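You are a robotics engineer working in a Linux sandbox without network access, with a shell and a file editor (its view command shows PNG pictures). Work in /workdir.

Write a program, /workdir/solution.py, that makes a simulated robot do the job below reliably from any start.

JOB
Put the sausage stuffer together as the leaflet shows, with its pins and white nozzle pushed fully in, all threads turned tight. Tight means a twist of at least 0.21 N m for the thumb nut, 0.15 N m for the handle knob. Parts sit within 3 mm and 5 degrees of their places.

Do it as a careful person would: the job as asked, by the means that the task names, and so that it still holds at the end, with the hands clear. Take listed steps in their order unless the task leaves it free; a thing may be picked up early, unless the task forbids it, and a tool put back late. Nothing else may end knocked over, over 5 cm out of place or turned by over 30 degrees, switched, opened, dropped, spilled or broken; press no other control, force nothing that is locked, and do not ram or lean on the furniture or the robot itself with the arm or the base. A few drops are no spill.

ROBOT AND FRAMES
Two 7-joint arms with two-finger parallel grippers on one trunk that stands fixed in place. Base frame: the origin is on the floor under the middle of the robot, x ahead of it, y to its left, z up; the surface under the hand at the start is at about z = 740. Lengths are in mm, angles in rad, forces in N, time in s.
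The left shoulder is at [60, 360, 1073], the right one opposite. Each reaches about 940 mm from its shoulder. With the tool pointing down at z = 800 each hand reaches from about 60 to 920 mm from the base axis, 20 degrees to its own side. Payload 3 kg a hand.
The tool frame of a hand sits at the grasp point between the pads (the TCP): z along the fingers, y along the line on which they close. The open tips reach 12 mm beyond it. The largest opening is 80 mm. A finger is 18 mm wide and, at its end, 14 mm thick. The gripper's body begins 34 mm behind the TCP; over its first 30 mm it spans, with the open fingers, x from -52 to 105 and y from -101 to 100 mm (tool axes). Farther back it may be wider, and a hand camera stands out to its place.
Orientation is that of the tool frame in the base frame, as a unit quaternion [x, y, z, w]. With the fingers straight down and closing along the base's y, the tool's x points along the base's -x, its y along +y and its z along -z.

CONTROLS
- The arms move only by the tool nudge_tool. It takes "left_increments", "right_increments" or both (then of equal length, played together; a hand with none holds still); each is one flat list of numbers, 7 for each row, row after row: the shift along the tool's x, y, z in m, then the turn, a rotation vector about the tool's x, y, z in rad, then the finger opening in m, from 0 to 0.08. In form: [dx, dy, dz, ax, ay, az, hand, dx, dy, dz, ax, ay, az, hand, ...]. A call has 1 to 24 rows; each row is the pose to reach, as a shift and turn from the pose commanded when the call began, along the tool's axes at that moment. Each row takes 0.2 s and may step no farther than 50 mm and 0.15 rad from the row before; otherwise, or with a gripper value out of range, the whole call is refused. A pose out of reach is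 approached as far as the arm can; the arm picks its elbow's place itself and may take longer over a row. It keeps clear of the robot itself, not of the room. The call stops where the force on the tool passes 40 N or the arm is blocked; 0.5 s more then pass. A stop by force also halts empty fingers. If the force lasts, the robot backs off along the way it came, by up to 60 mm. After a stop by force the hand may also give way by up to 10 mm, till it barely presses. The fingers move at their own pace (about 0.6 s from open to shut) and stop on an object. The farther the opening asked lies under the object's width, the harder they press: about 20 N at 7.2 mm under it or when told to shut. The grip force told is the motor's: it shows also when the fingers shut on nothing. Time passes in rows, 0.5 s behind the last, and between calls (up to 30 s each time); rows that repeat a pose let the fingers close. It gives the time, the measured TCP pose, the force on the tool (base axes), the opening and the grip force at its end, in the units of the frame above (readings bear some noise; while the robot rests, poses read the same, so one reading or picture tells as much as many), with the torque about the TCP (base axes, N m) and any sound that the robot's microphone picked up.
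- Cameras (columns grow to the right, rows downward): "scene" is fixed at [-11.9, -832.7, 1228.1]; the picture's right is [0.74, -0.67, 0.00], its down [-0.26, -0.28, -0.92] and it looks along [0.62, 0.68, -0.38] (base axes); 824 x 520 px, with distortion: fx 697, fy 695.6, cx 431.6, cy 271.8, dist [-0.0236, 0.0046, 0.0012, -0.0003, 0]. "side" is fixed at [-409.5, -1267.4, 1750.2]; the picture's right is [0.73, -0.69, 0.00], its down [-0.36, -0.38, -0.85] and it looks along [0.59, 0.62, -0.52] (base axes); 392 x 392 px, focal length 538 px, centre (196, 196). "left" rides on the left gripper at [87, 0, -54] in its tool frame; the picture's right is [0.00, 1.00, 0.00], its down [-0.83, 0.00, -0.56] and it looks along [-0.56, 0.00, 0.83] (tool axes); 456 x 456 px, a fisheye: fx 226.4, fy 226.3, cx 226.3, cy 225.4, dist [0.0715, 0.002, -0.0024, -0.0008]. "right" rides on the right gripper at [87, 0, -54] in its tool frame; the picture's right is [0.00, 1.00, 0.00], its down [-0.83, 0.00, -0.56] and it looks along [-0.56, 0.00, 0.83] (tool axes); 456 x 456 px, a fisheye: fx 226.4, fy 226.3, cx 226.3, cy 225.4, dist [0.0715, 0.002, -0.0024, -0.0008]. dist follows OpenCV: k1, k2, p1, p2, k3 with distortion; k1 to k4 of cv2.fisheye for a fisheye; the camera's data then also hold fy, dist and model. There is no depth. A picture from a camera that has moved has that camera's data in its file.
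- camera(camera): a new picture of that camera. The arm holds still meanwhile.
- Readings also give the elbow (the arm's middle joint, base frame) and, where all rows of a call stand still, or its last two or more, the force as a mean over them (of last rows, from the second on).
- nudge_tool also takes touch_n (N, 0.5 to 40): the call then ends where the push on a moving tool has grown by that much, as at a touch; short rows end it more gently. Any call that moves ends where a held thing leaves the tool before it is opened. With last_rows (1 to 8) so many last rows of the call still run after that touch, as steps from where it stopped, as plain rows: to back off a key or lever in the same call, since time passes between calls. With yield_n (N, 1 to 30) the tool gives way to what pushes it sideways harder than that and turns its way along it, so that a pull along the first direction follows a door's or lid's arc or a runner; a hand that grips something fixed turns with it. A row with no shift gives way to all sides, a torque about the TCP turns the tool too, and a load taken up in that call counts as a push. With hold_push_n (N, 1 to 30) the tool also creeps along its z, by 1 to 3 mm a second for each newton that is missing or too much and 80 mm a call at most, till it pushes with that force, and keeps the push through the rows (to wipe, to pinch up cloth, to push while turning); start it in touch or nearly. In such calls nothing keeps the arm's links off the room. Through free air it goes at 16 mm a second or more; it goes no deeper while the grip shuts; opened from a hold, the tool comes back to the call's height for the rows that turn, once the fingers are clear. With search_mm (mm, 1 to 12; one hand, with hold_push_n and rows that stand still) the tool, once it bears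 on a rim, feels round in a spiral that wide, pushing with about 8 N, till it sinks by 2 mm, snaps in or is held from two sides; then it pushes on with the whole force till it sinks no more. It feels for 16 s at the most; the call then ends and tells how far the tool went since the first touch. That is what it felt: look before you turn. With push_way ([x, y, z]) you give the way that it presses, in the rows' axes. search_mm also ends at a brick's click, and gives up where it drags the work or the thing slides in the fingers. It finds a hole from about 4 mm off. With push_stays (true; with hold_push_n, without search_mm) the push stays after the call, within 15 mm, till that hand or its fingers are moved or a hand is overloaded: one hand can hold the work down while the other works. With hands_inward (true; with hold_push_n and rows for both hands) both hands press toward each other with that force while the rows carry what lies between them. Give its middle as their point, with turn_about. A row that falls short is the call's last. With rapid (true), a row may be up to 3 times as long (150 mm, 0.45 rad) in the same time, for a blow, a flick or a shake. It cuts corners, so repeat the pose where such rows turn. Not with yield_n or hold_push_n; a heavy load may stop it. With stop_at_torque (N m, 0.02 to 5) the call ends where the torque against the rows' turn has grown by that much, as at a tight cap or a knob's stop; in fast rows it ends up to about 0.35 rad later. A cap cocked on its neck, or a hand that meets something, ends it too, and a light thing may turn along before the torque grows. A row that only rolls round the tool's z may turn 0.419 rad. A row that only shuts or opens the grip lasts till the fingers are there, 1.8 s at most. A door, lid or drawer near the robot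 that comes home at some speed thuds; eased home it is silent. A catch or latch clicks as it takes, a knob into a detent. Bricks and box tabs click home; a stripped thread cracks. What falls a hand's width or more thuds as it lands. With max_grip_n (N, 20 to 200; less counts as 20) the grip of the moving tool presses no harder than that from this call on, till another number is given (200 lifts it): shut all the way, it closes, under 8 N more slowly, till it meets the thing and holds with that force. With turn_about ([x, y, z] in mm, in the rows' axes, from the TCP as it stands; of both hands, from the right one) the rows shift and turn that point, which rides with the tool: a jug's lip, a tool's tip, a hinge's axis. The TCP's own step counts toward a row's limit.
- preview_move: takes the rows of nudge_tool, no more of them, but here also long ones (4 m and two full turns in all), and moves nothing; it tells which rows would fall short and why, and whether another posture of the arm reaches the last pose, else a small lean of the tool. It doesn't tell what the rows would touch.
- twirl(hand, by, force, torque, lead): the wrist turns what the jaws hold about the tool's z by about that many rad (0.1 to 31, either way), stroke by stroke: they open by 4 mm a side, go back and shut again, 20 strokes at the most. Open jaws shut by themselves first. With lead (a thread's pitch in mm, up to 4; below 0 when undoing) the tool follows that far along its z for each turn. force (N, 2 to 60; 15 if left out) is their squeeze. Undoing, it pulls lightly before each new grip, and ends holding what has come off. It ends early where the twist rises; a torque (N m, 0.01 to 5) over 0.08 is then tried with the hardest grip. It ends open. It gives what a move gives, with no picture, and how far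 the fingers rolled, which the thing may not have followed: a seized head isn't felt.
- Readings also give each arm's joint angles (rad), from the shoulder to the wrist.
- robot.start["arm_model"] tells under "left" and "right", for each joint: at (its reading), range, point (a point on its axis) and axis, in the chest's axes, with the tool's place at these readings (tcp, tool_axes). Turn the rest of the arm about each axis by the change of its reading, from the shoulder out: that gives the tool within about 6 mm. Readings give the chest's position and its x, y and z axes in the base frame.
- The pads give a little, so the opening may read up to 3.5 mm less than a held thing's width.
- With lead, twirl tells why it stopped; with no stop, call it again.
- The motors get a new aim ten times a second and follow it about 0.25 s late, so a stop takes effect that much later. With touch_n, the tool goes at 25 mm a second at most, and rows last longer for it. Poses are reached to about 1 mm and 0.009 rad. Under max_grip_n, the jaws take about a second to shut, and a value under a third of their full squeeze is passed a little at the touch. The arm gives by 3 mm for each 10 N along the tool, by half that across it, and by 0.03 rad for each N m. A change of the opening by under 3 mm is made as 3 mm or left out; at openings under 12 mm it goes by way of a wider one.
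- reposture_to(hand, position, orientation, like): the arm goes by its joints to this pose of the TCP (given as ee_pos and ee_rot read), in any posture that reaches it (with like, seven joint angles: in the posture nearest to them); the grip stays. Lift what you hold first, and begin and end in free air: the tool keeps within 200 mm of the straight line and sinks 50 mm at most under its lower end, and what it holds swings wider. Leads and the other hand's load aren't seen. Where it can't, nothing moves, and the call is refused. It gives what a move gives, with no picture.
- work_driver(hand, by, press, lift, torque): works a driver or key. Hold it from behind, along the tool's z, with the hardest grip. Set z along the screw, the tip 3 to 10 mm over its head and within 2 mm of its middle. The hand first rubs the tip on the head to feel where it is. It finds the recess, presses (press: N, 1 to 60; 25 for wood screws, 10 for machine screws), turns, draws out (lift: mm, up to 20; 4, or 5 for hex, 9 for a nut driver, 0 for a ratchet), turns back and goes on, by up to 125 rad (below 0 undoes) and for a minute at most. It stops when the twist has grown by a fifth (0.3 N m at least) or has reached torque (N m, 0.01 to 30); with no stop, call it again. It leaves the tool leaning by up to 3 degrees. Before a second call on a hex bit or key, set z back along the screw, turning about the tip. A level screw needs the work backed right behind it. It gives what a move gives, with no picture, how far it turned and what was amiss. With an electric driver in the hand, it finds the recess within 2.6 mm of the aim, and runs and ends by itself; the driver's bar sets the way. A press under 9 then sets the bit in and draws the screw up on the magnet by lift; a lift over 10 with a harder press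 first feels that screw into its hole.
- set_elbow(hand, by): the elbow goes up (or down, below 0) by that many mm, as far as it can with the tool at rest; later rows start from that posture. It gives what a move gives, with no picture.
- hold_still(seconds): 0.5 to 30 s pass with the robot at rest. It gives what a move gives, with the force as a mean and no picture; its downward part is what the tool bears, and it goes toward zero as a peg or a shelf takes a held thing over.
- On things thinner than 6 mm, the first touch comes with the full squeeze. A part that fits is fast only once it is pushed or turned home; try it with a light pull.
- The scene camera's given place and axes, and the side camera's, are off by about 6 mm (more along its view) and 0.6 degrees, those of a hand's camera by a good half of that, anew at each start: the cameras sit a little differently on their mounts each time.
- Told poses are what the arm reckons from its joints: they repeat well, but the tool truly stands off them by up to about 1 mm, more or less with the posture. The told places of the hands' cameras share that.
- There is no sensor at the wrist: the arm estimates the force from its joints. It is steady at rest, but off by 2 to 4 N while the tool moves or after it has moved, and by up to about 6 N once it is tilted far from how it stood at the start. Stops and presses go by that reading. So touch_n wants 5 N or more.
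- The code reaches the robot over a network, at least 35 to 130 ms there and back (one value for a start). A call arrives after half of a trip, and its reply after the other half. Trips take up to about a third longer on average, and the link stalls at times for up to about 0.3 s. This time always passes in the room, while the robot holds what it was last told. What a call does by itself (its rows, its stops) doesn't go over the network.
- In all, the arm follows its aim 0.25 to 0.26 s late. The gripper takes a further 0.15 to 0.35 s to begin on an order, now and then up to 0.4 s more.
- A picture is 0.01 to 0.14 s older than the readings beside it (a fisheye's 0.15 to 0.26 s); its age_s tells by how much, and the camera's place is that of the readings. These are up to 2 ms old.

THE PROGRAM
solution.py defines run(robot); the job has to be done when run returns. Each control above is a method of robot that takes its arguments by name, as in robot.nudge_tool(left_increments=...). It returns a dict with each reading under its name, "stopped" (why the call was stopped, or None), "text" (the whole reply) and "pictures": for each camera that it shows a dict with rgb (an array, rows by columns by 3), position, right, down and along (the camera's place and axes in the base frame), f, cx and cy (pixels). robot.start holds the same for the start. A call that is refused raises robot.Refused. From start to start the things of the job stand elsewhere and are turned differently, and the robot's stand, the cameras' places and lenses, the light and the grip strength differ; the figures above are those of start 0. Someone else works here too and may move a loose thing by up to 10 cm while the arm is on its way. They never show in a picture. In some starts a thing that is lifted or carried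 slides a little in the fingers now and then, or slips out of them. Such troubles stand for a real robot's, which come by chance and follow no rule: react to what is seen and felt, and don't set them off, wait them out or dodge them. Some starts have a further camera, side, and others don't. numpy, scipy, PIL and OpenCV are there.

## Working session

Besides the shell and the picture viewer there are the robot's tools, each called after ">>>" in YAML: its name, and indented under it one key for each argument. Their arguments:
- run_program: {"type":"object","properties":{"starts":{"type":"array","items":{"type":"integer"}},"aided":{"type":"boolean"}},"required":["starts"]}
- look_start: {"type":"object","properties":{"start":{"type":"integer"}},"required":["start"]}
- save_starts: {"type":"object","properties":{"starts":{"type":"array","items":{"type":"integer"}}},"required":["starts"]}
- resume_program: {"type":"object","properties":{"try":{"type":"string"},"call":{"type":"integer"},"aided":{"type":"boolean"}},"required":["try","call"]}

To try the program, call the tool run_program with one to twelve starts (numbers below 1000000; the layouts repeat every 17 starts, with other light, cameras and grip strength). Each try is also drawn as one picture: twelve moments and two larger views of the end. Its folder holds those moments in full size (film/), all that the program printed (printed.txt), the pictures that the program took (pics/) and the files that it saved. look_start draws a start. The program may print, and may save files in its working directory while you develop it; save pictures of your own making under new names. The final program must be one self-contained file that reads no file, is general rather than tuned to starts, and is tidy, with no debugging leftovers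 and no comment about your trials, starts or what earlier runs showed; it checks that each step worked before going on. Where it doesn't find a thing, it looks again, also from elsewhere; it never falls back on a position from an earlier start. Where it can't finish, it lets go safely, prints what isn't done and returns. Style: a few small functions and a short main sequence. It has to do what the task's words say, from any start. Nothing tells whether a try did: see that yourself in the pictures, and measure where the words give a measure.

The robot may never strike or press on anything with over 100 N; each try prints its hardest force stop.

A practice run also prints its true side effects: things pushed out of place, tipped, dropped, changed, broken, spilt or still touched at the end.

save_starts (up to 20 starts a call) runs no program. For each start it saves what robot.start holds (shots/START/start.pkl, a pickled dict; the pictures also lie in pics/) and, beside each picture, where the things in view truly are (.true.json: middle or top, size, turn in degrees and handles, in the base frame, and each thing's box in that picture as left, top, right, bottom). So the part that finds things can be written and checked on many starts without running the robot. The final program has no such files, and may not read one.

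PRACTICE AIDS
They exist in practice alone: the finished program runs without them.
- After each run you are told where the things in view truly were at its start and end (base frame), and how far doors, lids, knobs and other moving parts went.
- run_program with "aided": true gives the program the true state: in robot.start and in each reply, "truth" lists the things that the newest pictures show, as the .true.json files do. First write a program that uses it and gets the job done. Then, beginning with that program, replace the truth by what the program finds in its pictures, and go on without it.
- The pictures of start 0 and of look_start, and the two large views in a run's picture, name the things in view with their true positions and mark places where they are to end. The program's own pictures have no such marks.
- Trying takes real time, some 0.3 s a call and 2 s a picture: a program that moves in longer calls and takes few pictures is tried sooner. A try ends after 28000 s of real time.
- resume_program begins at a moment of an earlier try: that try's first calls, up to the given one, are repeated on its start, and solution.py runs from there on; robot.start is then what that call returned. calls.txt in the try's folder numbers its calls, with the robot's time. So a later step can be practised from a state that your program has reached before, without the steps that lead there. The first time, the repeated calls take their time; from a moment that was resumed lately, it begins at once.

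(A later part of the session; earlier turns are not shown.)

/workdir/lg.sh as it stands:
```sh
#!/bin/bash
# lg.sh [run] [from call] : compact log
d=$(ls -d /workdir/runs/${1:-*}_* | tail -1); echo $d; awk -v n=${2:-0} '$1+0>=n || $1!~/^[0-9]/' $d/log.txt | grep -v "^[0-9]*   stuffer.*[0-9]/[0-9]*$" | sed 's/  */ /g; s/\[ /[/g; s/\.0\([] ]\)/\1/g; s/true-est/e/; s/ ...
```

>>> run_program:
  starts: [1,2,3,4,5,6,7,9,10,12,14,15]
  aided: true

```text
start 1: the program ran to its end; ended at 592 s after 372 calls; force stops 1, the hardest at 40 N; side effects: none; picture: runs/055_start1/film.png
truly, at the start (base frame, mm): stuffer base middle [672.0, -140.0, 768.0], turned -88.0 degrees; column middle [717.0, 186.0, 834.0], turned -62.0 degrees; lock pin middle [783.0, -255.0, 748.0], turned -177.0 degrees; column middle [742.0, 137.0, 834.0], turned -62.0 degrees; lock pin middle [520.0, -208.0, 748.0], turned -161.0 degrees; stuffer barrel middle [785.0, -389.0, 797.0], turned 152.0 degrees; wide nozzle middle [677.0, 112.0, 770.0], turned -44.0 degrees; plunger middle [774.0, -552.0, 850.0], turned -82.0 degrees; barrel cover middle [625.0, -469.0, 754.0], turned -129.0 degrees; cross bar middle [580.0, 130.0, 746.0], turned -90.0 degrees; plunger handle middle [511.0, 185.0, 748.0], turned -112.0 degrees; narrow nozzle middle [767.0, 90.0, 827.0], turned -62.0 degrees; thumb nut middle [469.0, 60.0, 751.0], turned 55.0 degrees; thumb nut middle [550.0, -277.0, 751.0], turned 175.0 degrees; handle knob middle [483.0, -311.0, 752.0], turned 136.0 degrees; parts holder middle [707.0, 125.0, 767.0], turned -62.0 degrees
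truly, at the end (base frame, mm): stuffer base middle [647.0, -141.0, 768.0], turned -88.0 degrees; column middle [717.0, 186.0, 834.0], turned -62.0 degrees; lock pin middle [755.0, -400.0, 748.0], turned -87.0 degrees; column middle [647.0, -53.0, 844.0], turned -88.0 degrees; lock pin middle [520.0, -208.0, 748.0], turned -161.0 degrees; stuffer barrel middle [528.0, -601.0, 797.0], turned 90.0 degrees; wide nozzle middle [677.0, 112.0, 770.0], turned -44.0 degrees; plunger middle [774.0, -552.0, 850.0], turned -82.0 degrees; barrel cover middle [625.0, -469.0, 754.0], turned -129.0 degrees; cross bar middle [580.0, 130.0, 746.0], turned -90.0 degrees; plunger handle middle [511.0, 185.0, 748.0], turned -112.0 degrees; narrow nozzle middle [704.0, -206.0, 813.0], turned -104.0 degrees; thumb nut middle [469.0, 60.0, 751.0], turned 55.0 degrees; thumb nut middle [559.0, 350.0, 751.0], turned -50.0 degrees; handle knob middle [483.0, -311.0, 752.0], turned 136.0 degrees; parts holder middle [707.0, 125.0, 767.0], turned -62.0 degrees
Setback: the column is no longer where it was
Setback: the column is no longer where it was
Setback: the column is no longer where it was
Setback: the column is no longer where it was
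Setback: the column is no longer where it was

start 2: the program ran to its end; ended at 433 s after 248 calls; force stops 6, the hardest at 41 N; side effects: stuff base is still touched; picture: runs/055_start2/film.png
truly, at the start (base frame, mm): stuffer base middle [626.0, -168.0, 768.0], turned 125.0 degrees; column middle [715.0, 171.0, 834.0], turned -126.0 degrees; lock pin middle [436.0, -143.0, 748.0], turned 122.0 degrees; column middle [683.0, 126.0, 834.0], turned -126.0 degrees; lock pin middle [444.0, -287.0, 748.0], turned -96.0 degrees; stuffer barrel middle [468.0, -535.0, 797.0], turned 155.0 degrees; wide nozzle middle [631.0, 173.0, 770.0], turned -108.0 degrees; plunger middle [645.0, -419.0, 850.0], turned -77.0 degrees; barrel cover middle [430.0, -363.0, 754.0], turned -90.0 degrees; cross bar middle [454.0, 139.0, 746.0], turned -76.0 degrees; plunger handle middle [374.0, 102.0, 748.0], turned -99.0 degrees; narrow nozzle middle [652.0, 83.0, 827.0], turned -126.0 degrees; thumb nut middle [394.0, -16.0, 751.0], turned 4.0 degrees; thumb nut middle [376.0, -245.0, 751.0], turned 106.0 degrees; handle knob middle [631.0, -605.0, 752.0], turned 139.0 degrees; leaflet middle [892.0, -233.0, 873.0], turned -92.0 degrees
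truly, at the end (base frame, mm): stuffer base middle [571.0, -117.0, 768.0], turned 126.0 degrees; column middle [715.0, 171.0, 834.0], turned -126.0 degrees; lock pin middle [460.0, 117.0, 748.0], turned -60.0 degrees; column middle [683.0, 126.0, 834.0], turned -126.0 degrees; lock pin middle [444.0, -287.0, 748.0], turned -96.0 degrees; stuffer barrel middle [468.0, -535.0, 797.0], turned 155.0 degrees; wide nozzle middle [631.0, 173.0, 770.0], turned -108.0 degrees; plunger middle [645.0, -419.0, 850.0], turned -77.0 degrees; barrel cover middle [430.0, -363.0, 754.0], turned -90.0 degrees; cross bar middle [505.0, 250.0, 746.0], turned 30.0 degrees; plunger handle middle [374.0, 102.0, 748.0], turned -99.0 degrees; narrow nozzle middle [652.0, 83.0, 827.0], turned -126.0 degrees; thumb nut middle [511.0, 149.0, 751.0], turned 79.0 degrees; thumb nut middle [376.0, -245.0, 751.0], turned 106.0 degrees; handle knob middle [631.0, -605.0, 752.0], turned 139.0 degrees; parts holder middle [656.0, 152.0, 767.0], turned -126.0 degrees
Setback: the right arm stopped: stopped in row 6 (right hand): the force on the tool passed its limit at 41 N (the readings are from after the stop); the commanded pose is now the measured one
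Setback: the right arm stopped: stopped in row 6 (right hand): the force on the tool passed its limit at 40 N (the readings are from after the stop); the commanded pose is now the measured one
Setback: the right arm stopped: stopped in row 5 (right hand): the force on the tool passed its limit at 40 N (the readings are from after the stop); the commanded pose is now the measured one
Setback: the right arm stopped: stopped in row 7 (right hand): the force on the tool passed its limit at 40 N (the readings are from after the stop); the commanded pose is now the measured one
Setback: the right arm stopped: stopped in row 4 (right hand): the force on the tool passed its limit at 40 N (the readings are from after the stop); the commanded pose is now the measured one

start 3: the program ran to its end; ended at 683 s after 436 calls; force stops 0; side effects: none; picture: runs/055_start3/film.png
truly, at the start (base frame, mm): stuffer base middle [679.0, -23.0, 768.0], turned -175.0 degrees; column middle [767.0, 331.0, 834.0], turned -86.0 degrees; lock pin middle [660.0, 144.0, 748.0], turned -111.0 degrees; column middle [770.0, 277.0, 834.0], turned -86.0 degrees; lock pin middle [508.0, -87.0, 748.0], turned -176.0 degrees; stuffer barrel middle [734.0, -260.0, 797.0], turned 140.0 degrees; wide nozzle middle [700.0, 279.0, 770.0], turned -68.0 degrees; plunger middle [633.0, -487.0, 850.0], turned -130.0 degrees; barrel cover middle [569.0, -200.0, 754.0], turned 64.0 degrees; cross bar middle [560.0, 303.0, 746.0], turned 105.0 degrees; plunger handle middle [462.0, 80.0, 748.0], turned -110.0 degrees; narrow nozzle middle [774.0, 224.0, 827.0], turned -86.0 degrees; thumb nut middle [418.0, -334.0, 751.0], turned -104.0 degrees; thumb nut middle [505.0, -312.0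, 751.0], turned 120.0 degrees; handle knob middle [473.0, -255.0, 752.0], turned -11.0 degrees; parts holder middle [733.0, 279.0, 767.0], turned -86.0 degrees
truly, at the end (base frame, mm): stuffer base middle [654.0, -26.0, 768.0], turned -176.0 degrees; column middle [566.0, -36.0, 844.0], turned -176.0 degrees; lock pin middle [741.0, -12.0, 780.0], turned -175.0 degrees; column middle [742.0, -23.0, 844.0], turned -176.0 degrees; lock pin middle [430.0, -178.0, 749.0], turned 59.0 degrees; stuffer barrel middle [734.0, -260.0, 797.0], turned 140.0 degrees; wide nozzle middle [700.0, 279.0, 770.0], turned -68.0 degrees; plunger middle [633.0, -487.0, 850.0], turned -130.0 degrees; barrel cover middle [569.0, -200.0, 754.0], turned 64.0 degrees; cross bar middle [560.0, 303.0, 746.0], turned 105.0 degrees; plunger handle middle [462.0, 80.0, 748.0], turned -110.0 degrees; narrow nozzle middle [592.0, -84.0, 813.0], turned -113.0 degrees; thumb nut middle [418.0, -334.0, 751.0], turned -104.0 degrees; thumb nut middle [505.0, -312.0, 751.0], turned 120.0 degrees; handle knob middle [473.0, -255.0, 752.0], turned -11.0 degrees; leaflet middle [928.0, -48.0, 873.0], turned -90.0 degrees
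Setback: the left arm stopped: stopped in row 5 (left hand): the held thing left the tool; the commanded pose is now the measured one
Setback: the pin is no longer where it was
Setback: the pin is no longer where it was
Setback: the pin does not go home
Setback: the pin does not go home

start 4: the program ran to its end; ended at 731 s after 600 calls; force stops 0; side effects: none; picture: runs/055_start4/film.png
truly, at the start (base frame, mm): stuffer base middle [552.0, -14.0, 768.0], turned -171.0 degrees; column middle [686.0, 276.0, 834.0], turned -102.0 degrees; lock pin middle [431.0, 132.0, 748.0], turned -62.0 degrees; column middle [675.0, 222.0, 834.0], turned -102.0 degrees; lock pin middle [580.0, 116.0, 748.0], turned 85.0 degrees; stuffer barrel middle [575.0, -247.0, 797.0], turned 8.0 degrees; wide nozzle middle [608.0, 244.0, 770.0], turned -83.0 degrees; plunger middle [667.0, -421.0, 850.0], turned -65.0 degrees; barrel cover middle [430.0, -297.0, 754.0], turned 171.0 degrees; cross bar middle [521.0, 269.0, 746.0], turned 87.0 degrees; plunger handle middle [430.0, 225.0, 748.0], turned 43.0 degrees; narrow nozzle middle [664.0, 170.0, 827.0], turned -102.0 degrees; thumb nut middle [419.0, -196.0, 751.0], turned -114.0 degrees; thumb nut middle [359.0, -189.0, 751.0], turned -90.0 degrees; handle knob middle [579.0, -421.0, 752.0], turned 156.0 degrees; leaflet middle [857.0, -119.0, 873.0], turned -98.0 degrees
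truly, at the end (base frame, mm): stuffer base middle [552.0, -14.0, 768.0], turned -171.0 degrees; column middle [465.0, -32.0, 844.0], turned -171.0 degrees; lock pin middle [637.0, 7.0, 780.0], turned -170.0 degrees; column middle [639.0, -4.0, 844.0], turned 9.0 degrees; lock pin middle [580.0, 116.0, 748.0], turned 85.0 degrees; stuffer barrel middle [575.0, -247.0, 797.0], turned 8.0 degrees; wide nozzle middle [608.0, 244.0, 770.0], turned -83.0 degrees; plunger middle [667.0, -421.0, 850.0], turned -65.0 degrees; barrel cover middle [430.0, -297.0, 754.0], turned 171.0 degrees; cross bar middle [521.0, 269.0, 746.0], turned 87.0 degrees; plunger handle middle [430.0, 225.0, 748.0], turned 43.0 degrees; narrow nozzle middle [495.0, -77.0, 813.0], turned -129.0 degrees; thumb nut middle [419.0, -196.0, 751.0], turned -114.0 degrees; thumb nut middle [359.0, -189.0, 751.0], turned -90.0 degrees; handle knob middle [579.0, -421.0, 752.0], turned 156.0 degrees; parts holder middle [639.0, 235.0, 767.0], turned -102.0 degrees
Setback: the yellow nozzle does not go in
Setback: the yellow nozzle does not go in
Setback: the pin does not go home
Setback: no free way for the left arm
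Setback: no free way for the left arm

start 5: the program ran to its end; ended at 856 s after 575 calls; force stops 0; side effects: none; picture: runs/055_start5/film.png
truly, at the start (base frame, mm): stuffer base middle [739.0, -25.0, 768.0], turned -96.0 degrees; column middle [752.0, 324.0, 834.0], turned -73.0 degrees; lock pin middle [619.0, -256.0, 748.0], turned 59.0 degrees; column middle [769.0, 272.0, 834.0], turned -73.0 degrees; lock pin middle [589.0, 370.0, 748.0], turned -88.0 degrees; stuffer barrel middle [751.0, -321.0, 797.0], turned 15.0 degrees; wide nozzle middle [700.0, 258.0, 770.0], turned -54.0 degrees; plunger middle [883.0, -371.0, 850.0], turned -69.0 degrees; barrel cover middle [613.0, -517.0, 754.0], turned -8.0 degrees; cross bar middle [873.0, 230.0, 746.0], turned -91.0 degrees; plunger handle middle [590.0, 71.0, 748.0], turned 114.0 degrees; narrow nozzle middle [784.0, 221.0, 827.0], turned -73.0 degrees; thumb nut middle [556.0, -60.0, 751.0], turned -6.0 degrees; thumb nut middle [556.0, -195.0, 751.0], turned -147.0 degrees; handle knob middle [539.0, -398.0, 752.0], turned -82.0 degrees; parts holder middle [731.0, 266.0, 767.0], turned -73.0 degrees
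truly, at the end (base frame, mm): stuffer base middle [739.0, -25.0, 768.0], turned -96.0 degrees; column middle [733.0, -113.0, 844.0], turned -96.0 degrees; lock pin middle [722.0, -112.0, 780.0], turned -96.0 degrees; column middle [753.0, 62.0, 844.0], turned -96.0 degrees; lock pin middle [742.0, 64.0, 780.0], turned -96.0 degrees; stuffer barrel middle [751.0, -321.0, 797.0], turned 15.0 degrees; wide nozzle middle [700.0, 258.0, 770.0], turned -54.0 degrees; plunger middle [883.0, -371.0, 850.0], turned -69.0 degrees; barrel cover middle [613.0, -517.0, 754.0], turned -8.0 degrees; cross bar middle [842.0, 333.0, 746.0], turned -91.0 degrees; plunger handle middle [590.0, 71.0, 748.0], turned 114.0 degrees; narrow nozzle middle [785.0, -97.0, 813.0], turned 162.0 degrees; thumb nut middle [556.0, -60.0, 751.0], turned -6.0 degrees; thumb nut middle [556.0, -195.0, 751.0], turned -147.0 degrees; handle knob middle [539.0, -398.0, 752.0], turned -82.0 degrees
Setback: the pin does not go in
Setback: the pin is no longer where it was
Setback: the barrel is no longer where it was
Setback: the barrel is no longer where it was
Setback: the barrel is no longer where it was

start 6: the program ran to its end; ended at 1632 s after 847 calls; force stops 0; side effects: none; picture: runs/055_start6/film.png
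truly, at the start (base frame, mm): stuffer base middle [709.0, -75.0, 768.0], turned -86.0 degrees; column middle [828.0, 233.0, 834.0], turned -93.0 degrees; lock pin middle [565.0, -221.0, 748.0], turned 70.0 degrees; column middle [825.0, 178.0, 834.0], turned -93.0 degrees; lock pin middle [853.0, -191.0, 748.0], turned -97.0 degrees; stuffer barrel middle [819.0, -367.0, 797.0], turned -77.0 degrees; wide nozzle middle [756.0, 189.0, 770.0], turned -75.0 degrees; plunger middle [508.0, -426.0, 850.0], turned 13.0 degrees; barrel cover middle [684.0, -336.0, 754.0], turned 177.0 degrees; cross bar middle [635.0, 224.0, 746.0], turned -83.0 degrees; plunger handle middle [540.0, 177.0, 748.0], turned -33.0 degrees; narrow nozzle middle [823.0, 125.0, 827.0], turned -93.0 degrees; thumb nut middle [545.0, -31.0, 751.0], turned -103.0 degrees; thumb nut middle [654.0, -243.0, 751.0], turned -101.0 degrees; handle knob middle [849.0, -457.0, 752.0], turned -121.0 degrees; parts holder middle [788.0, 185.0, 767.0], turned -93.0 degrees
truly, at the end (base frame, mm): stuffer base middle [709.0, -75.0, 768.0], turned -86.0 degrees; column middle [708.0, 13.0, 844.0], turned 93.0 degrees; lock pin middle [707.0, -163.0, 780.0], turned -87.0 degrees; column middle [719.0, -163.0, 844.0], turned -87.0 degrees; lock pin middle [696.0, 12.0, 780.0], turned -84.0 degrees; stuffer barrel middle [699.0, -76.0, 813.0], turned -86.0 degrees; wide nozzle middle [610.0, -82.0, 778.0], turned -44.0 degrees; plunger middle [715.0, -76.0, 870.0], turned 45.0 degrees; barrel cover middle [715.0, -76.0, 878.0], turned 76.0 degrees; cross bar middle [715.0, -76.0, 912.0], turned -86.0 degrees; plunger handle middle [714.0, -76.0, 958.0], turned -88.0 degrees; narrow nozzle middle [767.0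, -138.0, 813.0], turned 172.0 degrees; thumb nut middle [708.0, 13.0, 929.0], turned -105.0 degrees; thumb nut middle [719.0, -163.0, 929.0], turned -93.0 degrees; handle knob middle [715.0, -76.0, 985.0], turned 134.0 degrees; parts holder middle [788.0, 185.0, 767.0], turned -93.0 degrees
Setback: the nut is no longer where it was
Setback: no free way for the left arm
Setback: no free way for the left arm
Setback: no free way for the left arm
Setback: no free way for the left arm

start 7: the program ran to its end; ended at 891 s after 594 calls; force stops 0; side effects: none; picture: runs/055_start7/film.png
truly, at the start (base frame, mm): stuffer base middle [740.0, -74.0, 768.0], turned 106.0 degrees; column middle [785.0, 253.0, 834.0], turned -102.0 degrees; lock pin middle [578.0, -41.0, 748.0], turned -101.0 degrees; column middle [773.0, 199.0, 834.0], turned -102.0 degrees; lock pin middle [478.0, 44.0, 748.0], turned -176.0 degrees; stuffer barrel middle [624.0, -341.0, 797.0], turned -18.0 degrees; wide nozzle middle [706.0, 221.0, 770.0], turned -83.0 degrees; plunger middle [800.0, -375.0, 850.0], turned 97.0 degrees; barrel cover middle [589.0, -487.0, 754.0], turned -77.0 degrees; cross bar middle [578.0, 241.0, 746.0], turned 87.0 degrees; plunger handle middle [486.0, 279.0, 748.0], turned 10.0 degrees; narrow nozzle middle [762.0, 148.0, 827.0], turned -102.0 degrees; thumb nut middle [814.0, -249.0, 751.0], turned 81.0 degrees; thumb nut middle [600.0, -229.0, 751.0], turned 104.0 degrees; handle knob middle [489.0, -159.0, 752.0], turned -158.0 degrees; parts holder middle [738.0, 212.0, 767.0], turned -102.0 degrees
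truly, at the end (base frame, mm): stuffer base middle [624.0, -81.0, 768.0], turned 101.0 degrees; column middle [602.0, 4.0, 844.0], turned -79.0 degrees; lock pin middle [682.0, -154.0, 764.0], turned -75.0 degrees; column middle [637.0, -168.0, 844.0], turned -79.0 degrees; lock pin middle [478.0, 44.0, 748.0], turned -176.0 degrees; stuffer barrel middle [624.0, -341.0, 797.0], turned -18.0 degrees; wide nozzle middle [706.0, 221.0, 770.0], turned -83.0 degrees; plunger middle [800.0, -375.0, 850.0], turned 97.0 degrees; barrel cover middle [589.0, -487.0, 754.0], turned -77.0 degrees; cross bar middle [578.0, 241.0, 746.0], turned 87.0 degrees; plunger handle middle [486.0, 279.0, 748.0], turned 10.0 degrees; narrow nozzle middle [558.0, -27.0, 813.0], turned -106.0 degrees; thumb nut middle [814.0, -249.0, 751.0], turned 81.0 degrees; thumb nut middle [740.0, -551.0, 751.0], turned -167.0 degrees; handle knob middle [489.0, -159.0, 752.0], turned -158.0 degrees; parts holder middle [737.0, 212.0, 767.0], turned -102.0 degrees
Setback: the pin is not in its place
Setback: cannot find the pin
Setback: cannot find the pin
Setback: cannot find the pin
Setback: cannot find the pin

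start 9: the program ran to its end; ended at 378 s after 223 calls; force stops 0; side effects: none; picture: runs/055_start9/film.png
truly, at the start (base frame, mm): stuffer base middle [780.0, -136.0, 768.0], turned -78.0 degrees; column middle [801.0, 179.0, 834.0], turned -91.0 degrees; lock pin middle [615.0, 112.0, 748.0], turned -52.0 degrees; column middle [800.0, 124.0, 834.0], turned -91.0 degrees; lock pin middle [633.0, -46.0, 748.0], turned 104.0 degrees; stuffer barrel middle [889.0, -522.0, 797.0], turned -45.0 degrees; wide nozzle middle [730.0, 132.0, 770.0], turned -73.0 degrees; plunger middle [586.0, -464.0, 850.0], turned -107.0 degrees; barrel cover middle [716.0, -449.0, 754.0], turned -76.0 degrees; cross bar middle [532.0, 71.0, 746.0], turned 100.0 degrees; plunger handle middle [890.0, 225.0, 748.0], turned 65.0 degrees; narrow nozzle middle [799.0, 71.0, 827.0], turned -91.0 degrees; thumb nut middle [530.0, -200.0, 751.0], turned -161.0 degrees; thumb nut middle [654.0, -340.0, 751.0], turned 147.0 degrees; handle knob middle [695.0, -557.0, 752.0], turned -8.0 degrees; parts holder middle [763.0, 129.0, 767.0], turned -91.0 degrees
truly, at the end (base frame, mm): stuffer base middle [780.0, -136.0, 768.0], turned -78.0 degrees; column middle [767.0, -49.0, 844.0], turned -79.0 degrees; lock pin middle [615.0, 112.0, 748.0], turned -52.0 degrees; column middle [800.0, 124.0, 834.0], turned -91.0 degrees; lock pin middle [633.0, -46.0, 748.0], turned 104.0 degrees; stuffer barrel middle [889.0, -522.0, 797.0], turned -45.0 degrees; wide nozzle middle [730.0, 132.0, 770.0], turned -72.0 degrees; plunger middle [586.0, -464.0, 850.0], turned -107.0 degrees; barrel cover middle [716.0, -449.0, 754.0], turned -76.0 degrees; cross bar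 middle [532.0, 71.0, 746.0], turned 100.0 degrees; plunger handle middle [890.0, 225.0, 748.0], turned 65.0 degrees; narrow nozzle middle [846.0, -190.0, 813.0], turned -141.0 degrees; thumb nut middle [530.0, -200.0, 751.0], turned -161.0 degrees; thumb nut middle [654.0, -340.0, 751.0], turned 147.0 degrees; handle knob middle [695.0, -557.0, 752.0], turned -8.0 degrees; parts holder middle [763.0, 129.0, 767.0], turned -91.0 degrees
Setback: the handle is no longer where it was
Setback: the handle is no longer where it was
Setback: the handle is no longer where it was
Setback: the handle is no longer where it was
Setback: the handle is no longer where it was

start 10: the program ran to its end; ended at 890 s after 649 calls; force stops 0; side effects: none; picture: runs/055_start10/film.png
truly, at the start (base frame, mm): stuffer base middle [664.0, -31.0, 768.0], turned 56.0 degrees; column middle [752.0, 317.0, 834.0], turned -78.0 degrees; lock pin middle [480.0, 135.0, 748.0], turned 10.0 degrees; column middle [763.0, 264.0, 834.0], turned -78.0 degrees; lock pin middle [438.0, 60.0, 748.0], turned -94.0 degrees; stuffer barrel middle [726.0, -277.0, 797.0], turned 79.0 degrees; wide nozzle middle [693.0, 256.0, 770.0], turned -59.0 degrees; plunger middle [549.0, -415.0, 850.0], turned -116.0 degrees; barrel cover middle [540.0, -262.0, 754.0], turned 8.0 degrees; cross bar middle [583.0, 253.0, 746.0], turned -90.0 degrees; plunger handle middle [503.0, 306.0, 748.0], turned -90.0 degrees; narrow nozzle middle [774.0, 212.0, 827.0], turned -78.0 degrees; thumb nut middle [486.0, -146.0, 751.0], turned 0.0 degrees; thumb nut middle [418.0, -152.0, 751.0], turned 62.0 degrees; handle knob middle [829.0, -360.0, 752.0], turned -170.0 degrees; parts holder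 middle [726.0, 261.0, 767.0], turned -78.0 degrees
truly, at the end (base frame, mm): stuffer base middle [607.0, -32.0, 768.0], turned 54.0 degrees; column middle [655.0, 42.0, 844.0], turned -126.0 degrees; lock pin middle [664.0, 35.0, 780.0], turned 53.0 degrees; column middle [552.0, -101.0, 844.0], turned -126.0 degrees; lock pin middle [561.0, -108.0, 780.0], turned 53.0 degrees; stuffer barrel middle [616.0, -38.0, 813.0], turned 55.0 degrees; wide nozzle middle [693.0, 256.0, 770.0], turned -59.0 degrees; plunger middle [549.0, -415.0, 850.0], turned -116.0 degrees; barrel cover middle [540.0, -262.0, 754.0], turned 8.0 degrees; cross bar middle [583.0, 253.0, 746.0], turned -90.0 degrees; plunger handle middle [503.0, 306.0, 748.0], turned -90.0 degrees; narrow nozzle middle [601.0, 53.0, 813.0], turned -113.0 degrees; thumb nut middle [486.0, -146.0, 751.0], turned 0.0 degrees; thumb nut middle [418.0, -152.0, 751.0], turned 62.0 degrees; handle knob middle [829.0, -360.0, 752.0], turned -170.0 degrees; parts holder middle [725.0, 261.0, 767.0], turned -78.0 degrees
Setback: the yellow nozzle does not go in
Setback: the barrel is no longer where it was
Setback: the white nozzle is no longer where it was
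Setback: the white nozzle is no longer where it was
Setback: the white nozzle is no longer where it was

start 12: the program ran to its end; ended at 1353 s after 689 calls; force stops 1, the hardest at 40 N; side effects: none; picture: runs/055_start12/film.png
truly, at the start (base frame, mm): stuffer base middle [701.0, -156.0, 768.0], turned -90.0 degrees; column middle [711.0, 137.0, 834.0], turned -83.0 degrees; lock pin middle [476.0, -256.0, 748.0], turned -109.0 degrees; column middle [718.0, 82.0, 834.0], turned -83.0 degrees; lock pin middle [465.0, -4.0, 748.0], turned -72.0 degrees; stuffer barrel middle [708.0, -432.0, 797.0], turned 109.0 degrees; wide nozzle middle [648.0, 81.0, 770.0], turned -65.0 degrees; plunger middle [705.0, -595.0, 850.0], turned -30.0 degrees; barrel cover middle [523.0, -376.0, 754.0], turned -81.0 degrees; cross bar middle [514.0, 139.0, 746.0], turned -126.0 degrees; plunger handle middle [652.0, 260.0, 748.0], turned -76.0 degrees; narrow nozzle middle [724.0, 29.0, 827.0], turned -83.0 degrees; thumb nut middle [518.0, -99.0, 751.0], turned -80.0 degrees; thumb nut middle [534.0, -187.0, 751.0], turned -88.0 degrees; handle knob middle [429.0, -364.0, 752.0], turned -108.0 degrees; parts holder middle [680.0, 83.0, 767.0], turned -83.0 degrees
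truly, at the end (base frame, mm): stuffer base middle [702.0, -169.0, 768.0], turned -91.0 degrees; column middle [707.0, -81.0, 844.0], turned -92.0 degrees; lock pin middle [693.0, -257.0, 780.0], turned -90.0 degrees; column middle [704.0, -257.0, 844.0], turned -92.0 degrees; lock pin middle [696.0, -81.0, 780.0], turned -89.0 degrees; stuffer barrel middle [692.0, -169.0, 813.0], turned -91.0 degrees; wide nozzle middle [602.0, -167.0, 778.0], turned 24.0 degrees; plunger middle [706.0, -169.0, 870.0], turned -1.0 degrees; barrel cover middle [707.0, -169.0, 878.0], turned 37.0 degrees; cross bar middle [706.0, -169.0, 912.0], turned -91.0 degrees; plunger handle middle [652.0, 260.0, 748.0], turned -76.0 degrees; narrow nozzle middle [755.0, -236.0, 813.0], turned -119.0 degrees; thumb nut middle [708.0, -81.0, 929.0], turned -89.0 degrees; thumb nut middle [705.0, -257.0, 929.0], turned -49.0 degrees; handle knob middle [429.0, -364.0, 752.0], turned -108.0 degrees; parts holder middle [680.0, 83.0, 767.0], turned -83.0 degrees
Setback: the right arm stopped: stopped in row 4 (right hand): the force on the tool passed its limit at 40 N (the readings are from after the stop); the commanded pose is now the measured one
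Setback: the handle is no longer where it was
Setback: the handle is no longer where it was
Setback: the handle is no longer where it was
Setback: the handle is no longer where it was

start 14: the program ran to its end; ended at 1937 s after 934 calls; force stops 0; side effects: stuff knob is still touched; picture: runs/055_start14/film.png
truly, at the start (base frame, mm): stuffer base middle [771.0, -207.0, 768.0], turned 5.0 degrees; column middle [793.0, 223.0, 834.0], turned -52.0 degrees; lock pin middle [498.0, -203.0, 748.0], turned 157.0 degrees; column middle [827.0, 180.0, 834.0], turned -52.0 degrees; lock pin middle [589.0, -279.0, 748.0], turned -86.0 degrees; stuffer barrel middle [762.0, -384.0, 797.0], turned 78.0 degrees; wide nozzle middle [767.0, 143.0, 770.0], turned -34.0 degrees; plunger middle [723.0, -604.0, 850.0], turned -39.0 degrees; barrel cover middle [583.0, -405.0, 754.0], turned -27.0 degrees; cross bar middle [607.0, 132.0, 746.0], turned -107.0 degrees; plunger handle middle [719.0, 19.0, 748.0], turned 0.0 degrees; narrow nozzle middle [859.0, 138.0, 827.0], turned -52.0 degrees; thumb nut middle [596.0, -84.0, 751.0], turned 16.0 degrees; thumb nut middle [520.0, -22.0, 751.0], turned -2.0 degrees; handle knob middle [741.0, -490.0, 752.0], turned -10.0 degrees; parts holder middle [794.0, 161.0, 767.0], turned -52.0 degrees
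truly, at the end (base frame, mm): stuffer base middle [744.0, -207.0, 768.0], turned 5.0 degrees; column middle [656.0, -211.0, 844.0], turned 4.0 degrees; lock pin middle [832.0, -207.0, 780.0], turned -176.0 degrees; column middle [832.0, -196.0, 844.0], turned -176.0 degrees; lock pin middle [658.0, -222.0, 780.0], turned 6.0 degrees; stuffer barrel middle [730.0, -199.0, 813.0], turned -108.0 degrees; wide nozzle middle [758.0, -315.0, 759.0], turned 95.0 degrees; plunger middle [744.0, -204.0, 870.0], turned -3.0 degrees; barrel cover middle [744.0, -204.0, 878.0], turned -36.0 degrees; cross bar middle [743.0, -203.0, 912.0], turned 5.0 degrees; plunger handle middle [743.0, -205.0, 958.0], turned 5.0 degrees; narrow nozzle middle [805.0, -148.0, 813.0], turned -145.0 degrees; thumb nut middle [656.0, -211.0, 929.0], turned -41.0 degrees; thumb nut middle [832.0, -196.0, 929.0], turned -45.0 degrees; handle knob middle [778.0, -498.0, 753.0], turned 61.0 degrees
Setback: the barrel is no longer where it was
Setback: the pin does not go home
Setback: the right arm stopped: stopped in row 6 (right hand): the held thing left the tool; the commanded pose is now the measured one
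Setback: the right arm stopped: stopped in row 5 (right hand): the held thing left the tool; the commanded pose is now the measured one
Setback: the fingers missed the knob

start 15: the program ran to its end; ended at 891 s after 605 calls; force stops 0; side effects: none; picture: runs/055_start15/film.png
truly, at the start (base frame, mm): stuffer base middle [713.0, -54.0, 768.0], turned -105.0 degrees; column middle [770.0, 275.0, 834.0], turned -95.0 degrees; lock pin middle [472.0, 87.0, 748.0], turned 5.0 degrees; column middle [765.0, 220.0, 834.0], turned -95.0 degrees; lock pin middle [491.0, -75.0, 748.0], turned -17.0 degrees; stuffer barrel middle [703.0, -301.0, 797.0], turned -92.0 degrees; wide nozzle middle [696.0, 234.0, 770.0], turned -77.0 degrees; plunger middle [624.0, -425.0, 850.0], turned 64.0 degrees; barrel cover middle [520.0, -263.0, 754.0], turned 22.0 degrees; cross bar middle [589.0, 235.0, 746.0], turned -103.0 degrees; plunger handle middle [500.0, 265.0, 748.0], turned -75.0 degrees; narrow nozzle middle [760.0, 167.0, 827.0], turned -95.0 degrees; thumb nut middle [482.0, -144.0, 751.0], turned 41.0 degrees; thumb nut middle [491.0, -10.0, 751.0], turned 80.0 degrees; handle knob middle [809.0, -396.0, 752.0], turned 97.0 degrees; parts holder middle [728.0, 229.0, 767.0], turned -95.0 degrees
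truly, at the end (base frame, mm): stuffer base middle [714.0, -54.0, 768.0], turned -105.0 degrees; column middle [695.0, -141.0, 844.0], turned -105.0 degrees; lock pin middle [729.0, 33.0, 780.0], turned -104.0 degrees; column middle [740.0, 30.0, 844.0], turned -105.0 degrees; lock pin middle [684.0, -138.0, 780.0], turned -106.0 degrees; stuffer barrel middle [715.0, -61.0, 824.0], turned 22.0 degrees; wide nozzle middle [696.0, 234.0, 770.0], turned -77.0 degrees; plunger middle [624.0, -425.0, 850.0], turned 64.0 degrees; barrel cover middle [520.0, -263.0, 754.0], turned 22.0 degrees; cross bar middle [589.0, 235.0, 746.0], turned -103.0 degrees; plunger handle middle [500.0, 265.0, 748.0], turned -75.0 degrees; narrow nozzle middle [747.0, -131.0, 814.0], turned -176.0 degrees; thumb nut middle [482.0, -144.0, 751.0], turned 41.0 degrees; thumb nut middle [491.0, -10.0, 751.0], turned 80.0 degrees; handle knob middle [809.0, -396.0, 752.0], turned 97.0 degrees; parts holder middle [728.0, 229.0, 767.0], turned -95.0 degrees
Setback: the pin is no longer where it was
Setback: the barrel does not go in
Setback: cannot find the barrel
Setback: cannot find the barrel
Setback: cannot find the barrel
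```

```bash
cd /workdir
sed -i 's#d=$(ls -d /workdir/runs/${1:-\*}_\* | tail -1)#d=$(ls -d /workdir/runs/${1} /workdir/runs/${1:-*}_* 2>/dev/null | tail -1)#' lg.sh
for k in 1 2 3 4 5 6 7 9 10 12 14 15; do echo $k $(tail -1 runs/055_start$k/log.txt); f=$(ls runs/055_start$k/s2?.pkl runs/055_start$k/s3?.pkl 2>/dev/null| head -1); cp $f states/$k.pkl; done; ./lg.sh 055_start1 0 150 | grep -v "held\|feel" | head -60
```

```text
1 372 END t 592/744 cpu 83 mem 214
2 248 END t 433/567 cpu 77 mem 215
3 436 END t 683/842 cpu 93 mem 214
4 600 END t 731/1066 cpu 122 mem 214
5 575 END t 856/1122 cpu 154 mem 215
6 847 END t 1632/2335 cpu 176 mem 214
7 594 END t 891/1010 cpu 102 mem 315
9 223 END t 378/534 cpu 79 mem 214
10 649 END t 890/1121 cpu 125 mem 214
12 689 END t 1353/1958 cpu 145 mem 215
14 934 END t 1937/2581 cpu 176 mem 215
15 605 END t 891/1195 cpu 161 mem 325
/workdir/runs/055_start1
29 SURVEY done t 41/189 [-4.5 -2.8 -5.7 -0.3 -0.2 0] [-4.6 2.6 -8.1 0.2 0 0.4]
29 STEP 0 yellow nozzle
29 PLAN nut to [559 350] left from [549 -277] grip 1 cost 7 t 41/209
33 locate nut [-1.3 0.2 0 0] 0.57/89 col 0.18 e [-0 1 0] t0
36 locate nut [0.5 0.3 0 0] 0.49/116 col 0.50 e [0 1 0] t0
40 take True width 30.9
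48 PLAN drag base right [-30 0] cost 0
52 locate base [-1 1.8 0 -0.1] 0.73/1417 col 0.78 e [-1 0 0] t0
85 SURVEY done t 164/317 [-4.7 -2.7 -5.9 -0.3 -0.2 -0] [-4 2.8 -7.9 0.3 -0 0.3]
85 PLAN barrel to [516 -600] right from [777 -403] grip 9 cost 1 t 164/321
90 locate barrel [0.9 -4 0 0.3] 0.67/357 col 0.53 e [-0 -3 -0] t0
93 locate barrel [-0.4 0.7 0 -0.7] 0.60/609 col 0.18 e [-0 -2 -0] t0
97 take True width 3.9
104 PLAN pin to [756 -400] right from [782 -257] grip 8 cost 14 t 202/358
108 locate pin [-0.2 0 -0.6 -0] 0.51/128 col 0.76 e [1 3 0] t0
111 locate pin [1.1 -0 2.3 -0] 0.50/156 col 0.87 e [2 0 0] t0
115 take True width 59.4
122 PLAN yellow nozzle SEAT right from [766 90] grip 3 cost 9 t 236/403
126 locate yellow nozzle [2.3 -3.1 0 0.1] 0.58/195 col 0.87 e [-2 -2 -0] t0
129 locate yellow nozzle [0.4 0.6 0 -0.1] 0.49/486 col 0.56 e [-1 -2 -0] t0
133 take True width 17.1
150 stuffer [-0.3 -0 -0.1 -0] 0.63/1858 yellow nozzle [-0.3 0.3 2.2 0.1 -0.4 0] 0.67/479 col 0.46
150 TRUE yellow nozzle [66.9 50.7 74] y-16 t0 z16.0;
150 STEP 1 column
150 PLAN column SEAT left from [744 139] grip 0 cost 1 t 277/449
155 locate column [1.1 -2.6 0 -0.2] 0.60/176 col 0.15 e [0 0 0] t0
158 locate column [0 0.7 0 0.6] 0.71/208 col 0.25 e [-0 -0 0] t0
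162 take True width 13.8
199 !! nudge_tool  stops so far: 1, the hardest at 40 N | stopped in row 2 (left hand): the force on the tool passed its limit at 40 N (the readings a
234 stuffer [0.1 -0.2 -0.4 0.1] 0.68/1294 column [1.2 0.1 -0.8 -0.1 -0.3 -1.2] 0.83/326 col 0.16
234 TRUE column [-87.9 -0.9 104] y0 t0 z16.0;
234 STEP 2 column
234 PLAN column SEAT right from [717 185] grip 6 cost 7 t 368/561
240 locate column [0.1 -0.2 0 0.3] 0.46/193 col 0.03 e [-0 0 0] t0
240 take None width 44.1
240 >>> Setback: the column is no longer where it was
255 unwind right
268 SURVEY done t 420/605 [-4.4 -2.4 -5.4 -0.3 -0.2 0] [-4.1 2.5 -7.9 0.2 -0 0.3]
268 STEP 2 column
268 PLAN column SEAT right from [717 186] grip 6 cost 7 t 420/606
273 locate column [-0.2 -1.4 0 0.1] 0.45/194 col 0.03 e [-1 -0 0] t0
273 take None width 44.1
273 >>> Setback: the column is no longer where it was
301 SURVEY done t 473/647 [-4.6 -2.9 -5.6 -0.4 -0.2 -0] [-4.1 2.6 -7.7 0.2 0 0.3]
301 STEP 2 column
301 PLAN column SEAT right from [716 186] grip 6 cost 7 t 473/648
306 locate column [0.2 -1.4 0 0.3] 0.47/194 col 0.02 e [-1 -1 0] t0
306 take None width 44.1
306 >>> Setback: the column is no longer where it was
334 SURVEY done t 523/689 [-4.7 -2.9 -5.7 -0.4 -0.2 -0] [-4.2 2.4 -8 0.2 0 0.3]
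334 STEP 2 column
334 PLAN column SEAT right from [716 186] grip 6 cost 7 t 523/690
339 locate column [-0.1 -1.7 0 0.2] 0.48/194 col 0.03 e [-1 -0 0] t0
339 take None width 44.1
339 >>> Setback: the column is no longer where it was
367 SURVEY done t 577/734 [-4.6 -2.7 -5.8 -0.3 -0.2 -0] [-4.3 2.7 -7.6 0.3 -0 0.3]
367 STEP 2 column
367 PLAN column SEAT right from [716 186] grip 6 cost 7 t 577/735
372 locate column [0.4 -1.2 0 0.4] 0.45/194 col 0.03 e [-0 -0 0] t0
```

```bash
cd /workdir; ./lg.sh 055_start1 162 140 | head -34; grep -E "^(1[6-9]|2[0-3])[0-9]   stuffer" runs/055_start1/log.txt | cut -c1-90 | head -12;  ./lg.sh 055_start2 0 150 | grep -v "held\|SURVEY\|STEP" | head -40
```

```text
/workdir/runs/055_start1
162 take True width 13.8
165 held [-0.4 1.3 0.4 0.5 -0.4 0.1] 0.82/291 col 0.38 e [-0 1 1] t0
168 held [-0.8 1.6 0.2 0.4 -0.3 0.1] 0.84/291 col 0.33 e [-0 2 1] t1
171 held [-0.9 1.3 0.3 0.4 -0.3 0.1] 0.84/291 col 0.34 e [-1 2 0] t1
175 feel left 42.1 touch F [-2 -0.3 0.4]
177 held [-0.7 1.6 -0.2 0.4 -0.7 0.1] 0.84/273 col 0.34 e [-1 2 -0] t0
182 feel left 42.6 touch F [-1.3 0.5 1.1]
187 feel left 42.7 touch F [-1.9 1 -0.2]
189 held [-0.7 1.2 -0 0.4 -0.6 0.1] 0.87/272 col 0.36 e [-0 2 0] t1
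194 feel left 42.6 touch F [-0.2 0 -0.7]
199 !! nudge_tool  stops so far: 1, the hardest at 40 N | stopped in row 2 (left hand): the force on the tool passed its limit at 40 N (the 
199 feel left 42.7 touch F [-1.1 -0.3 -2.3]
201 held [-0.8 1.3 -0.2 0.3 -0.6 0.1] 0.84/290 col 0.36 e [-1 3 -0] t1
206 feel left 42.6 touch F [-1.9 -0.2 0.7]
211 feel left 42.3 touch F [-0.7 -0.7 1]
213 held [-0.4 1.2 -0.3 0.2 -0.6 0.1] 0.85/271 col 0.33 e [-1 2 0] t1
218 feel left 43.1 touch F [-2.2 1.3 -0.2]
223 feel left 42.8 touch F [-0.9 -0.7 0.7]
225 held [-0.7 1.5 -0.1 0.2 0.3 0.1] 0.86/286 col 0.35 e [-1 2 0] t2
230 feel left 2.6 free F [-0.1 1.1 4.2]
234 stuffer [0.1 -0.2 -0.4 0.1] 0.68/1294 column [1.2 0.1 -0.8 -0.1 -0.3 -1.2] 0.83/326 col 0.16
234 TRUE column [-87.9 -0.9 104] y0 t0 z16.0;
234 STEP 2 column
234 PLAN column SEAT right from [717 185] grip 6 cost 7 t 368/561
240 locate column [0.1 -0.2 0 0.3] 0.46/193 col 0.03 e [-0 0 0] t0
240 take None width 44.1
240 >>> Setback: the column is no longer where it was
255 unwind right
268 SURVEY done t 420/605 [-4.4 -2.4 -5.4 -0.3 -0.2 0] [-4.1 2.5 -7.9 0.2 -0 0.3]
268 STEP 2 column
268 PLAN column SEAT right from [717 186] grip 6 cost 7 t 420/606
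273 locate column [-0.2 -1.4 0 0.1] 0.45/194 col 0.03 e [-1 -0 0] t0
273 take None width 44.1
165   stuffer [ 0.0 -1.4 -0.1  0.2] agr 0.70/846
168   stuffer [-0.1  0.2  0.2 -0.1] agr 0.63/738
171   stuffer [ 0.2  0.1  0.1 -0.0] agr 0.62/853
177   stuffer [-0.2  0.3 -0.0 -0.0] agr 0.63/841
189   stuffer [ 0.0 -0.5 -0.2  0.0] agr 0.63/831
201   stuffer [-0.0  0.0  0.2  0.1] agr 0.65/809
213   stuffer [-0.0  0.2 -0.4 -0.1] agr 0.64/838
225   stuffer [0.0 0.2 0.4 0.0] agr 0.64/814
234   stuffer [ 0.1 -0.2 -0.4  0.1] agr 0.68/1294 column [ 1.2  0.1 -0.8 -0.1 -0.3 -1.2] a
/workdir/runs/055_start2
29 PLAN drag base right [-30 90] cost 0
33 locate base [1.2 -2 0 0] 0.79/1456 col 0.71 e [-1 -1 0] t0
36 feel left -0.6 free F [0 1 1]
38 !! nudge_tool  stops so far: 1, the hardest at 41 N | stopped in row 6 (right hand): the force on the tool passed its limit at 41 N (the readings a
38 >>> Setback: the right arm stopped: stopped in row 6 (right hand): the force on the tool passed its limit at 41 N (the readings are from after the 
67 PLAN drag base right [-60 60] cost 0
72 locate base [1.2 -1.7 0 0] 0.81/1452 col 0.72 e [-1 -1 0] t0
75 feel left 0.5 free F [0.1 1.3 0.5]
77 !! nudge_tool  stops so far: 2, the hardest at 41 N | stopped in row 6 (right hand): the force on the tool passed its limit at 40 N (the readings a
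77 >>> Setback: the right arm stopped: stopped in row 6 (right hand): the force on the tool passed its limit at 40 N (the readings are from after the 
105 search base True [602.3 -145.4 740 0 0 125.4] 0.73/4668 col 0.71
105 PLAN drag base right [-30 60] cost 0
110 locate base [1.4 -1.7 0 0.1] 0.80/1450 col 0.73 e [-1 -1 0] t0
113 feel left 0.1 free F [0 1.2 1.5]
115 !! nudge_tool  stops so far: 3, the hardest at 41 N | stopped in row 5 (right hand): the force on the tool passed its limit at 40 N (the readings 
115 >>> Setback: the right arm stopped: stopped in row 5 (right hand): the force on the tool passed its limit at 40 N (the readings are from after the
144 PLAN bar to [505 250] left from [454 138] grip 0 cost 11 t 238/374
147 locate bar [-1.3 0.4 0 -0] 0.81/311 col 0.38 e [-0 -0 0] t0
150 locate bar [-0.3 0.6 0 -0] 0.78/484 col 0.52 e [-1 -1 0] t0
152 feel left -0.2 free F [0 0.1 -0.1]
154 take True width 31.8
159 feel left 1.8 touch F [-1.8 0.6 -1.4]
161 PLAN pin to [432 100] left from [435 -145] grip 2 cost 120 t 269/412
166 locate pin [0.9 0 36 -0] 0.57/127 col 0.74 e [-28 -18 0] t0
170 locate pin [0.9 0 -0.2 -0] 0.72/132 col 0.74 e [-29 -18 0] t0
172 feel left -0.1 free F [1.6 0.4 0.8]
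174 take True width 17.5
180 feel left 1.6 touch F [0 0.9 -0.2]
182 PLAN nut to [510 150] left from [394 -17] grip 0 cost 1 t 315/456
185 locate nut [-2.9 0.2 0 0] 0.62/89 col 0.17 e [0 -2 0] t0
188 locate nut [-0.3 0.4 0 0] 0.42/175 col 0.20 e [-0 -2 0] t0
190 feel left -0.3 free F [0.2 0 0]
192 take True width 31.3
197 !! nudge_tool  stops so far: 4, the hardest at 41 N | stopped in row 3 (left hand): the force on the tool passed its limit at 40 N (the readings a
197 feel left 2.7 touch F [1.2 0.6 0.5]
199 PLAN drag base right [-60 30] cost 0
204 locate base [1.4 -2 0 0] 0.79/1453 col 0.71 e [-1 -2 0] t0
207 feel left -0.3 free F [1.4 0.6 1]
209 !! nudge_tool  stops so far: 5, the hardest at 41 N | stopped in row 7 (right hand): the force on the tool passed its limit at 40 N (the readings 
```

```bash
cd /workdir; ./lg.sh 055_start3 0 150 | grep -v "SURVEY\|STEP\|locate [cy]" | awk '/pin/{f=1} f' | grep -v "held.*t[01]$\|column\|yellow" | head -90
```

```text
29 PLAN pin to [430 -175] left from [508 -89] grip 4 cost 15 t 41/211
33 locate pin [-0.4 0 34.9 0] 0.61/128 col 0.68 e [3 -33 0] t0
33 take False width 42.0
33 PLAN pin to [480 200] left from [505 -54] grip 5 cost 15 t 79/240
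36 locate pin [1.7 0 34.2 -0] 0.63/117 col 0.68 e [-1 0 0] t0
36 take False width 42.0
36 PLAN pin to [431 -175] left from [509 -88] grip 6 cost 20 t 84/248
39 locate pin [0.1 0 -0.2 -0] 0.48/130 col 0.54 e [-1 1 0] t0
42 locate pin [0.8 0 -0.1 -0] 0.60/160 col 0.75 e [-0 1 0] t0
44 feel left -1.1 free F [0.8 0.6 1]
46 !! nudge_tool  stopped in row 5 (left hand): the held thing left the tool; the commanded pose is now the measured one
46 take None width 8.4
46 >>> Setback: the left arm stopped: stopped in row 5 (left hand): the held thing left the tool; the commanded pose is now the measured one
77 search pin True [510.4 -82.5 748 37.6 -104.4 -104.4] 0.55/438 col 0.52
77 PLAN pin to [430 -175] right from [510 -82] grip 5 cost 13 t 146/308
82 locate pin [1.4 0 2.8 -0] 0.47/130 col 0.72 e [3 -1 1] t90
85 locate pin [0.1 0 0.1 -0] 0.31/154 col 0.75 e [3 -1 1] t90
85 take None width 42.0
85 >>> Setback: the pin is no longer where it was
113 PLAN pin to [430 -175] right from [510 -82] grip 5 cost 13 t 208/365
118 locate pin [1.5 0 2.9 -0] 0.44/128 col 0.74 e [3 -1 1] t90
121 locate pin [0.1 0 0.4 -0] 0.38/154 col 0.74 e [4 -2 1] t90
121 take None width 42.0
121 >>> Setback: the pin is no longer where it was
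149 PLAN pin to [430 -175] right from [510 -82] grip 5 cost 14 t 268/417
150 unwind left
155 locate pin [-0.4 0 3.6 0] 0.57/131 col 0.76 e [2 -3 1] t90
158 locate pin [1.7 0 0 -0] 0.44/155 col 0.77 e [3 -2 1] t90
160 feel left 0.6 free F [-0.1 -2.1 0.8]
162 take True width 15.2
165 held [1.3 1.1 0.9 -0 -0 0] 0.62/180 col 0.61 e [-0 -3 1] t90
167 feel left 1.8 touch F [-1 -0.1 1.8]
169 PLAN drag base right [-30 0] cost 0
172 locate base [-0.1 -2.2 0 0] 0.78/1453 col 0.69 e [1 -2 0] t0
175 feel left -0.4 free F [0 -0.3 1.6]
213 feel left -0.4 free F [0.4 0.3 0.7]
215 take True width 15.2
228 feel left 6.3 touch F [2.4 -0.2 -0.5]
230 held [2.3 0.1 -3.3 -0.9 1.6 0] 0.67/390 col 0.62 e [-0 -2 -3] t2
235 feel left 6.2 touch F [4 0.5 0.7]
240 feel left 6.3 touch F [4.8 1.2 -0.7]
242 held [2 -0.1 -3.1 -1.5 3.5 0] 0.68/394 col 0.60 e [-0 -2 -3] t3
247 feel left 5.9 touch F [1.8 0.6 1.4]
252 feel left 5.6 touch F [1.6 0.3 1]
254 held [2.3 0 -2.6 -1 3.2 0] 0.62/394 col 0.59 e [0 -2 -2] t2
266 feel left -0.5 free F [0.7 -0.6 0.9]
268 take True width 14.0
272 held [0.5 -0.6 -0.8 -0 -0.1 0.1] 0.66/295 col 0.14 e [-0 -1 -1] t15
282 feel left 2.8 free F [-1.6 -0.9 3.8]
295 feel left -0.1 free F [-0.1 -0.5 0.8]
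297 take True width 19.6
311 feel left 42.8 touch F [0 0.3 0.2]
318 feel left 2.7 free F [-1.4 -1 3.8]
322 PLAN pin SEAT left from [428 -180] grip 0 cost 4 t 518/691
325 locate pin [0.7 0 34.6 -0] 0.48/128 col 0.72 e [-17 -26 1] t90
325 take False width 43.6
325 PLAN pin SEAT left from [660 143] grip 0 cost 4 t 525/697
329 locate pin [-0 0 0.5 -0] 0.64/112 col 0.73 e [1 1 0] t0
332 locate pin [-0.3 0 -1.7 0] 0.77/120 col 0.82 e [-1 1 0] t0
334 feel left -0.2 free F [-0.4 -0.2 0.4]
336 take True width 17.2
339 held [-0.4 0.3 -0.2 -0 -0 -0] 0.49/112 col 0.47 e [-0 1 -0] t24
349 feel left 0.1 free F [3.5 1.6 -1.1]
353 stuffer [-0.3 -0.4 0.1 0.1] 0.73/1125 pin [0.5 -1.5 3.7 0.2 0.2 0.6] 0.67/103 col 0.38
353 TRUE pin [-87.1 -17 39] y1 t2 z30.0;
356 stuffer [0.4 -0.1 -0.2 -0.1] 0.63/1715 pin [0.8 -1 5.7 0.1 -0.3 0.1] 0.80/102 col 0.58
356 TRUE pin [-87.1 -17 39] y1 t2 z30.0;
358 feel left -0.5 free F [1.5 -1.2 0.6]
360 feel left 6.5 touch F [0.2 -1.2 -0.5]
365 stuffer [-0.1 -0 0.1 -0] 0.64/1718 pin [0.3 -0.7 4 0.2 -0.2 -0.6] 0.73/102 col 0.55
365 TRUE pin [-88 -14.9 40] y1 t2 z31.0;
367 feel left -0.8 free F [0.5 -0.8 0.8]
369 feel left 4.6 touch F [0.4 0.6 -0.4]
374 stuffer [0.2 0.1 0.2 -0] 0.64/1724 pin [0.5 -0.4 3 0.4 -0.2 -0.3] 0.72/102 col 0.56
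374 TRUE pin [-87.8 -11.9 40] y1 t2 z31.0;
376 feel left -0.1 free F [0.9 -1.3 0.3]
378 feel left 6.2 touch F [0.8 -1.4 0.6]
380 >>> Setback: the pin does not go home
412 stuffer [-0.1 -2 -0.3 -0] 0.64/1704 pin [-0.3 -0.7 1.8 0.4 0.3 0.2] 0.78/102 col 0.53
412 TRUE pin [-87.8 -11.9 40] y1 t2 z31.0;
414 feel left -1.2 free F [0.7 0.1 0]
416 feel left 5.1 touch F [0.2 0.3 0.1]
421 stuffer [-0.1 -0.1 0.1 0] 0.64/1714 pin [-0.6 -0.5 2.5 0.5 0.3 0.2] 0.79/102 col 0.56
421 TRUE pin [-87.8 -11.9 40] y0 t2 z31.0;
423 feel left -0.8 free F [0.2 -1.1 -0.1]
425 feel left 5.5 touch F [-0.8 0.3 -0.1]
430 stuffer [0.1 0 -0.1 -0] 0.64/1717 pin [-0.8 -0.8 1.4 0.4 0.2 0.2] 0.73/102 col 0.55
430 TRUE pin [-87.8 -11.9 40] y0 t2 z31.0;
432 feel left -0.4 free F [0.8 -0.1 0.5]
434 feel left 4.6 touch F [0.9 0.2 0.9]
```

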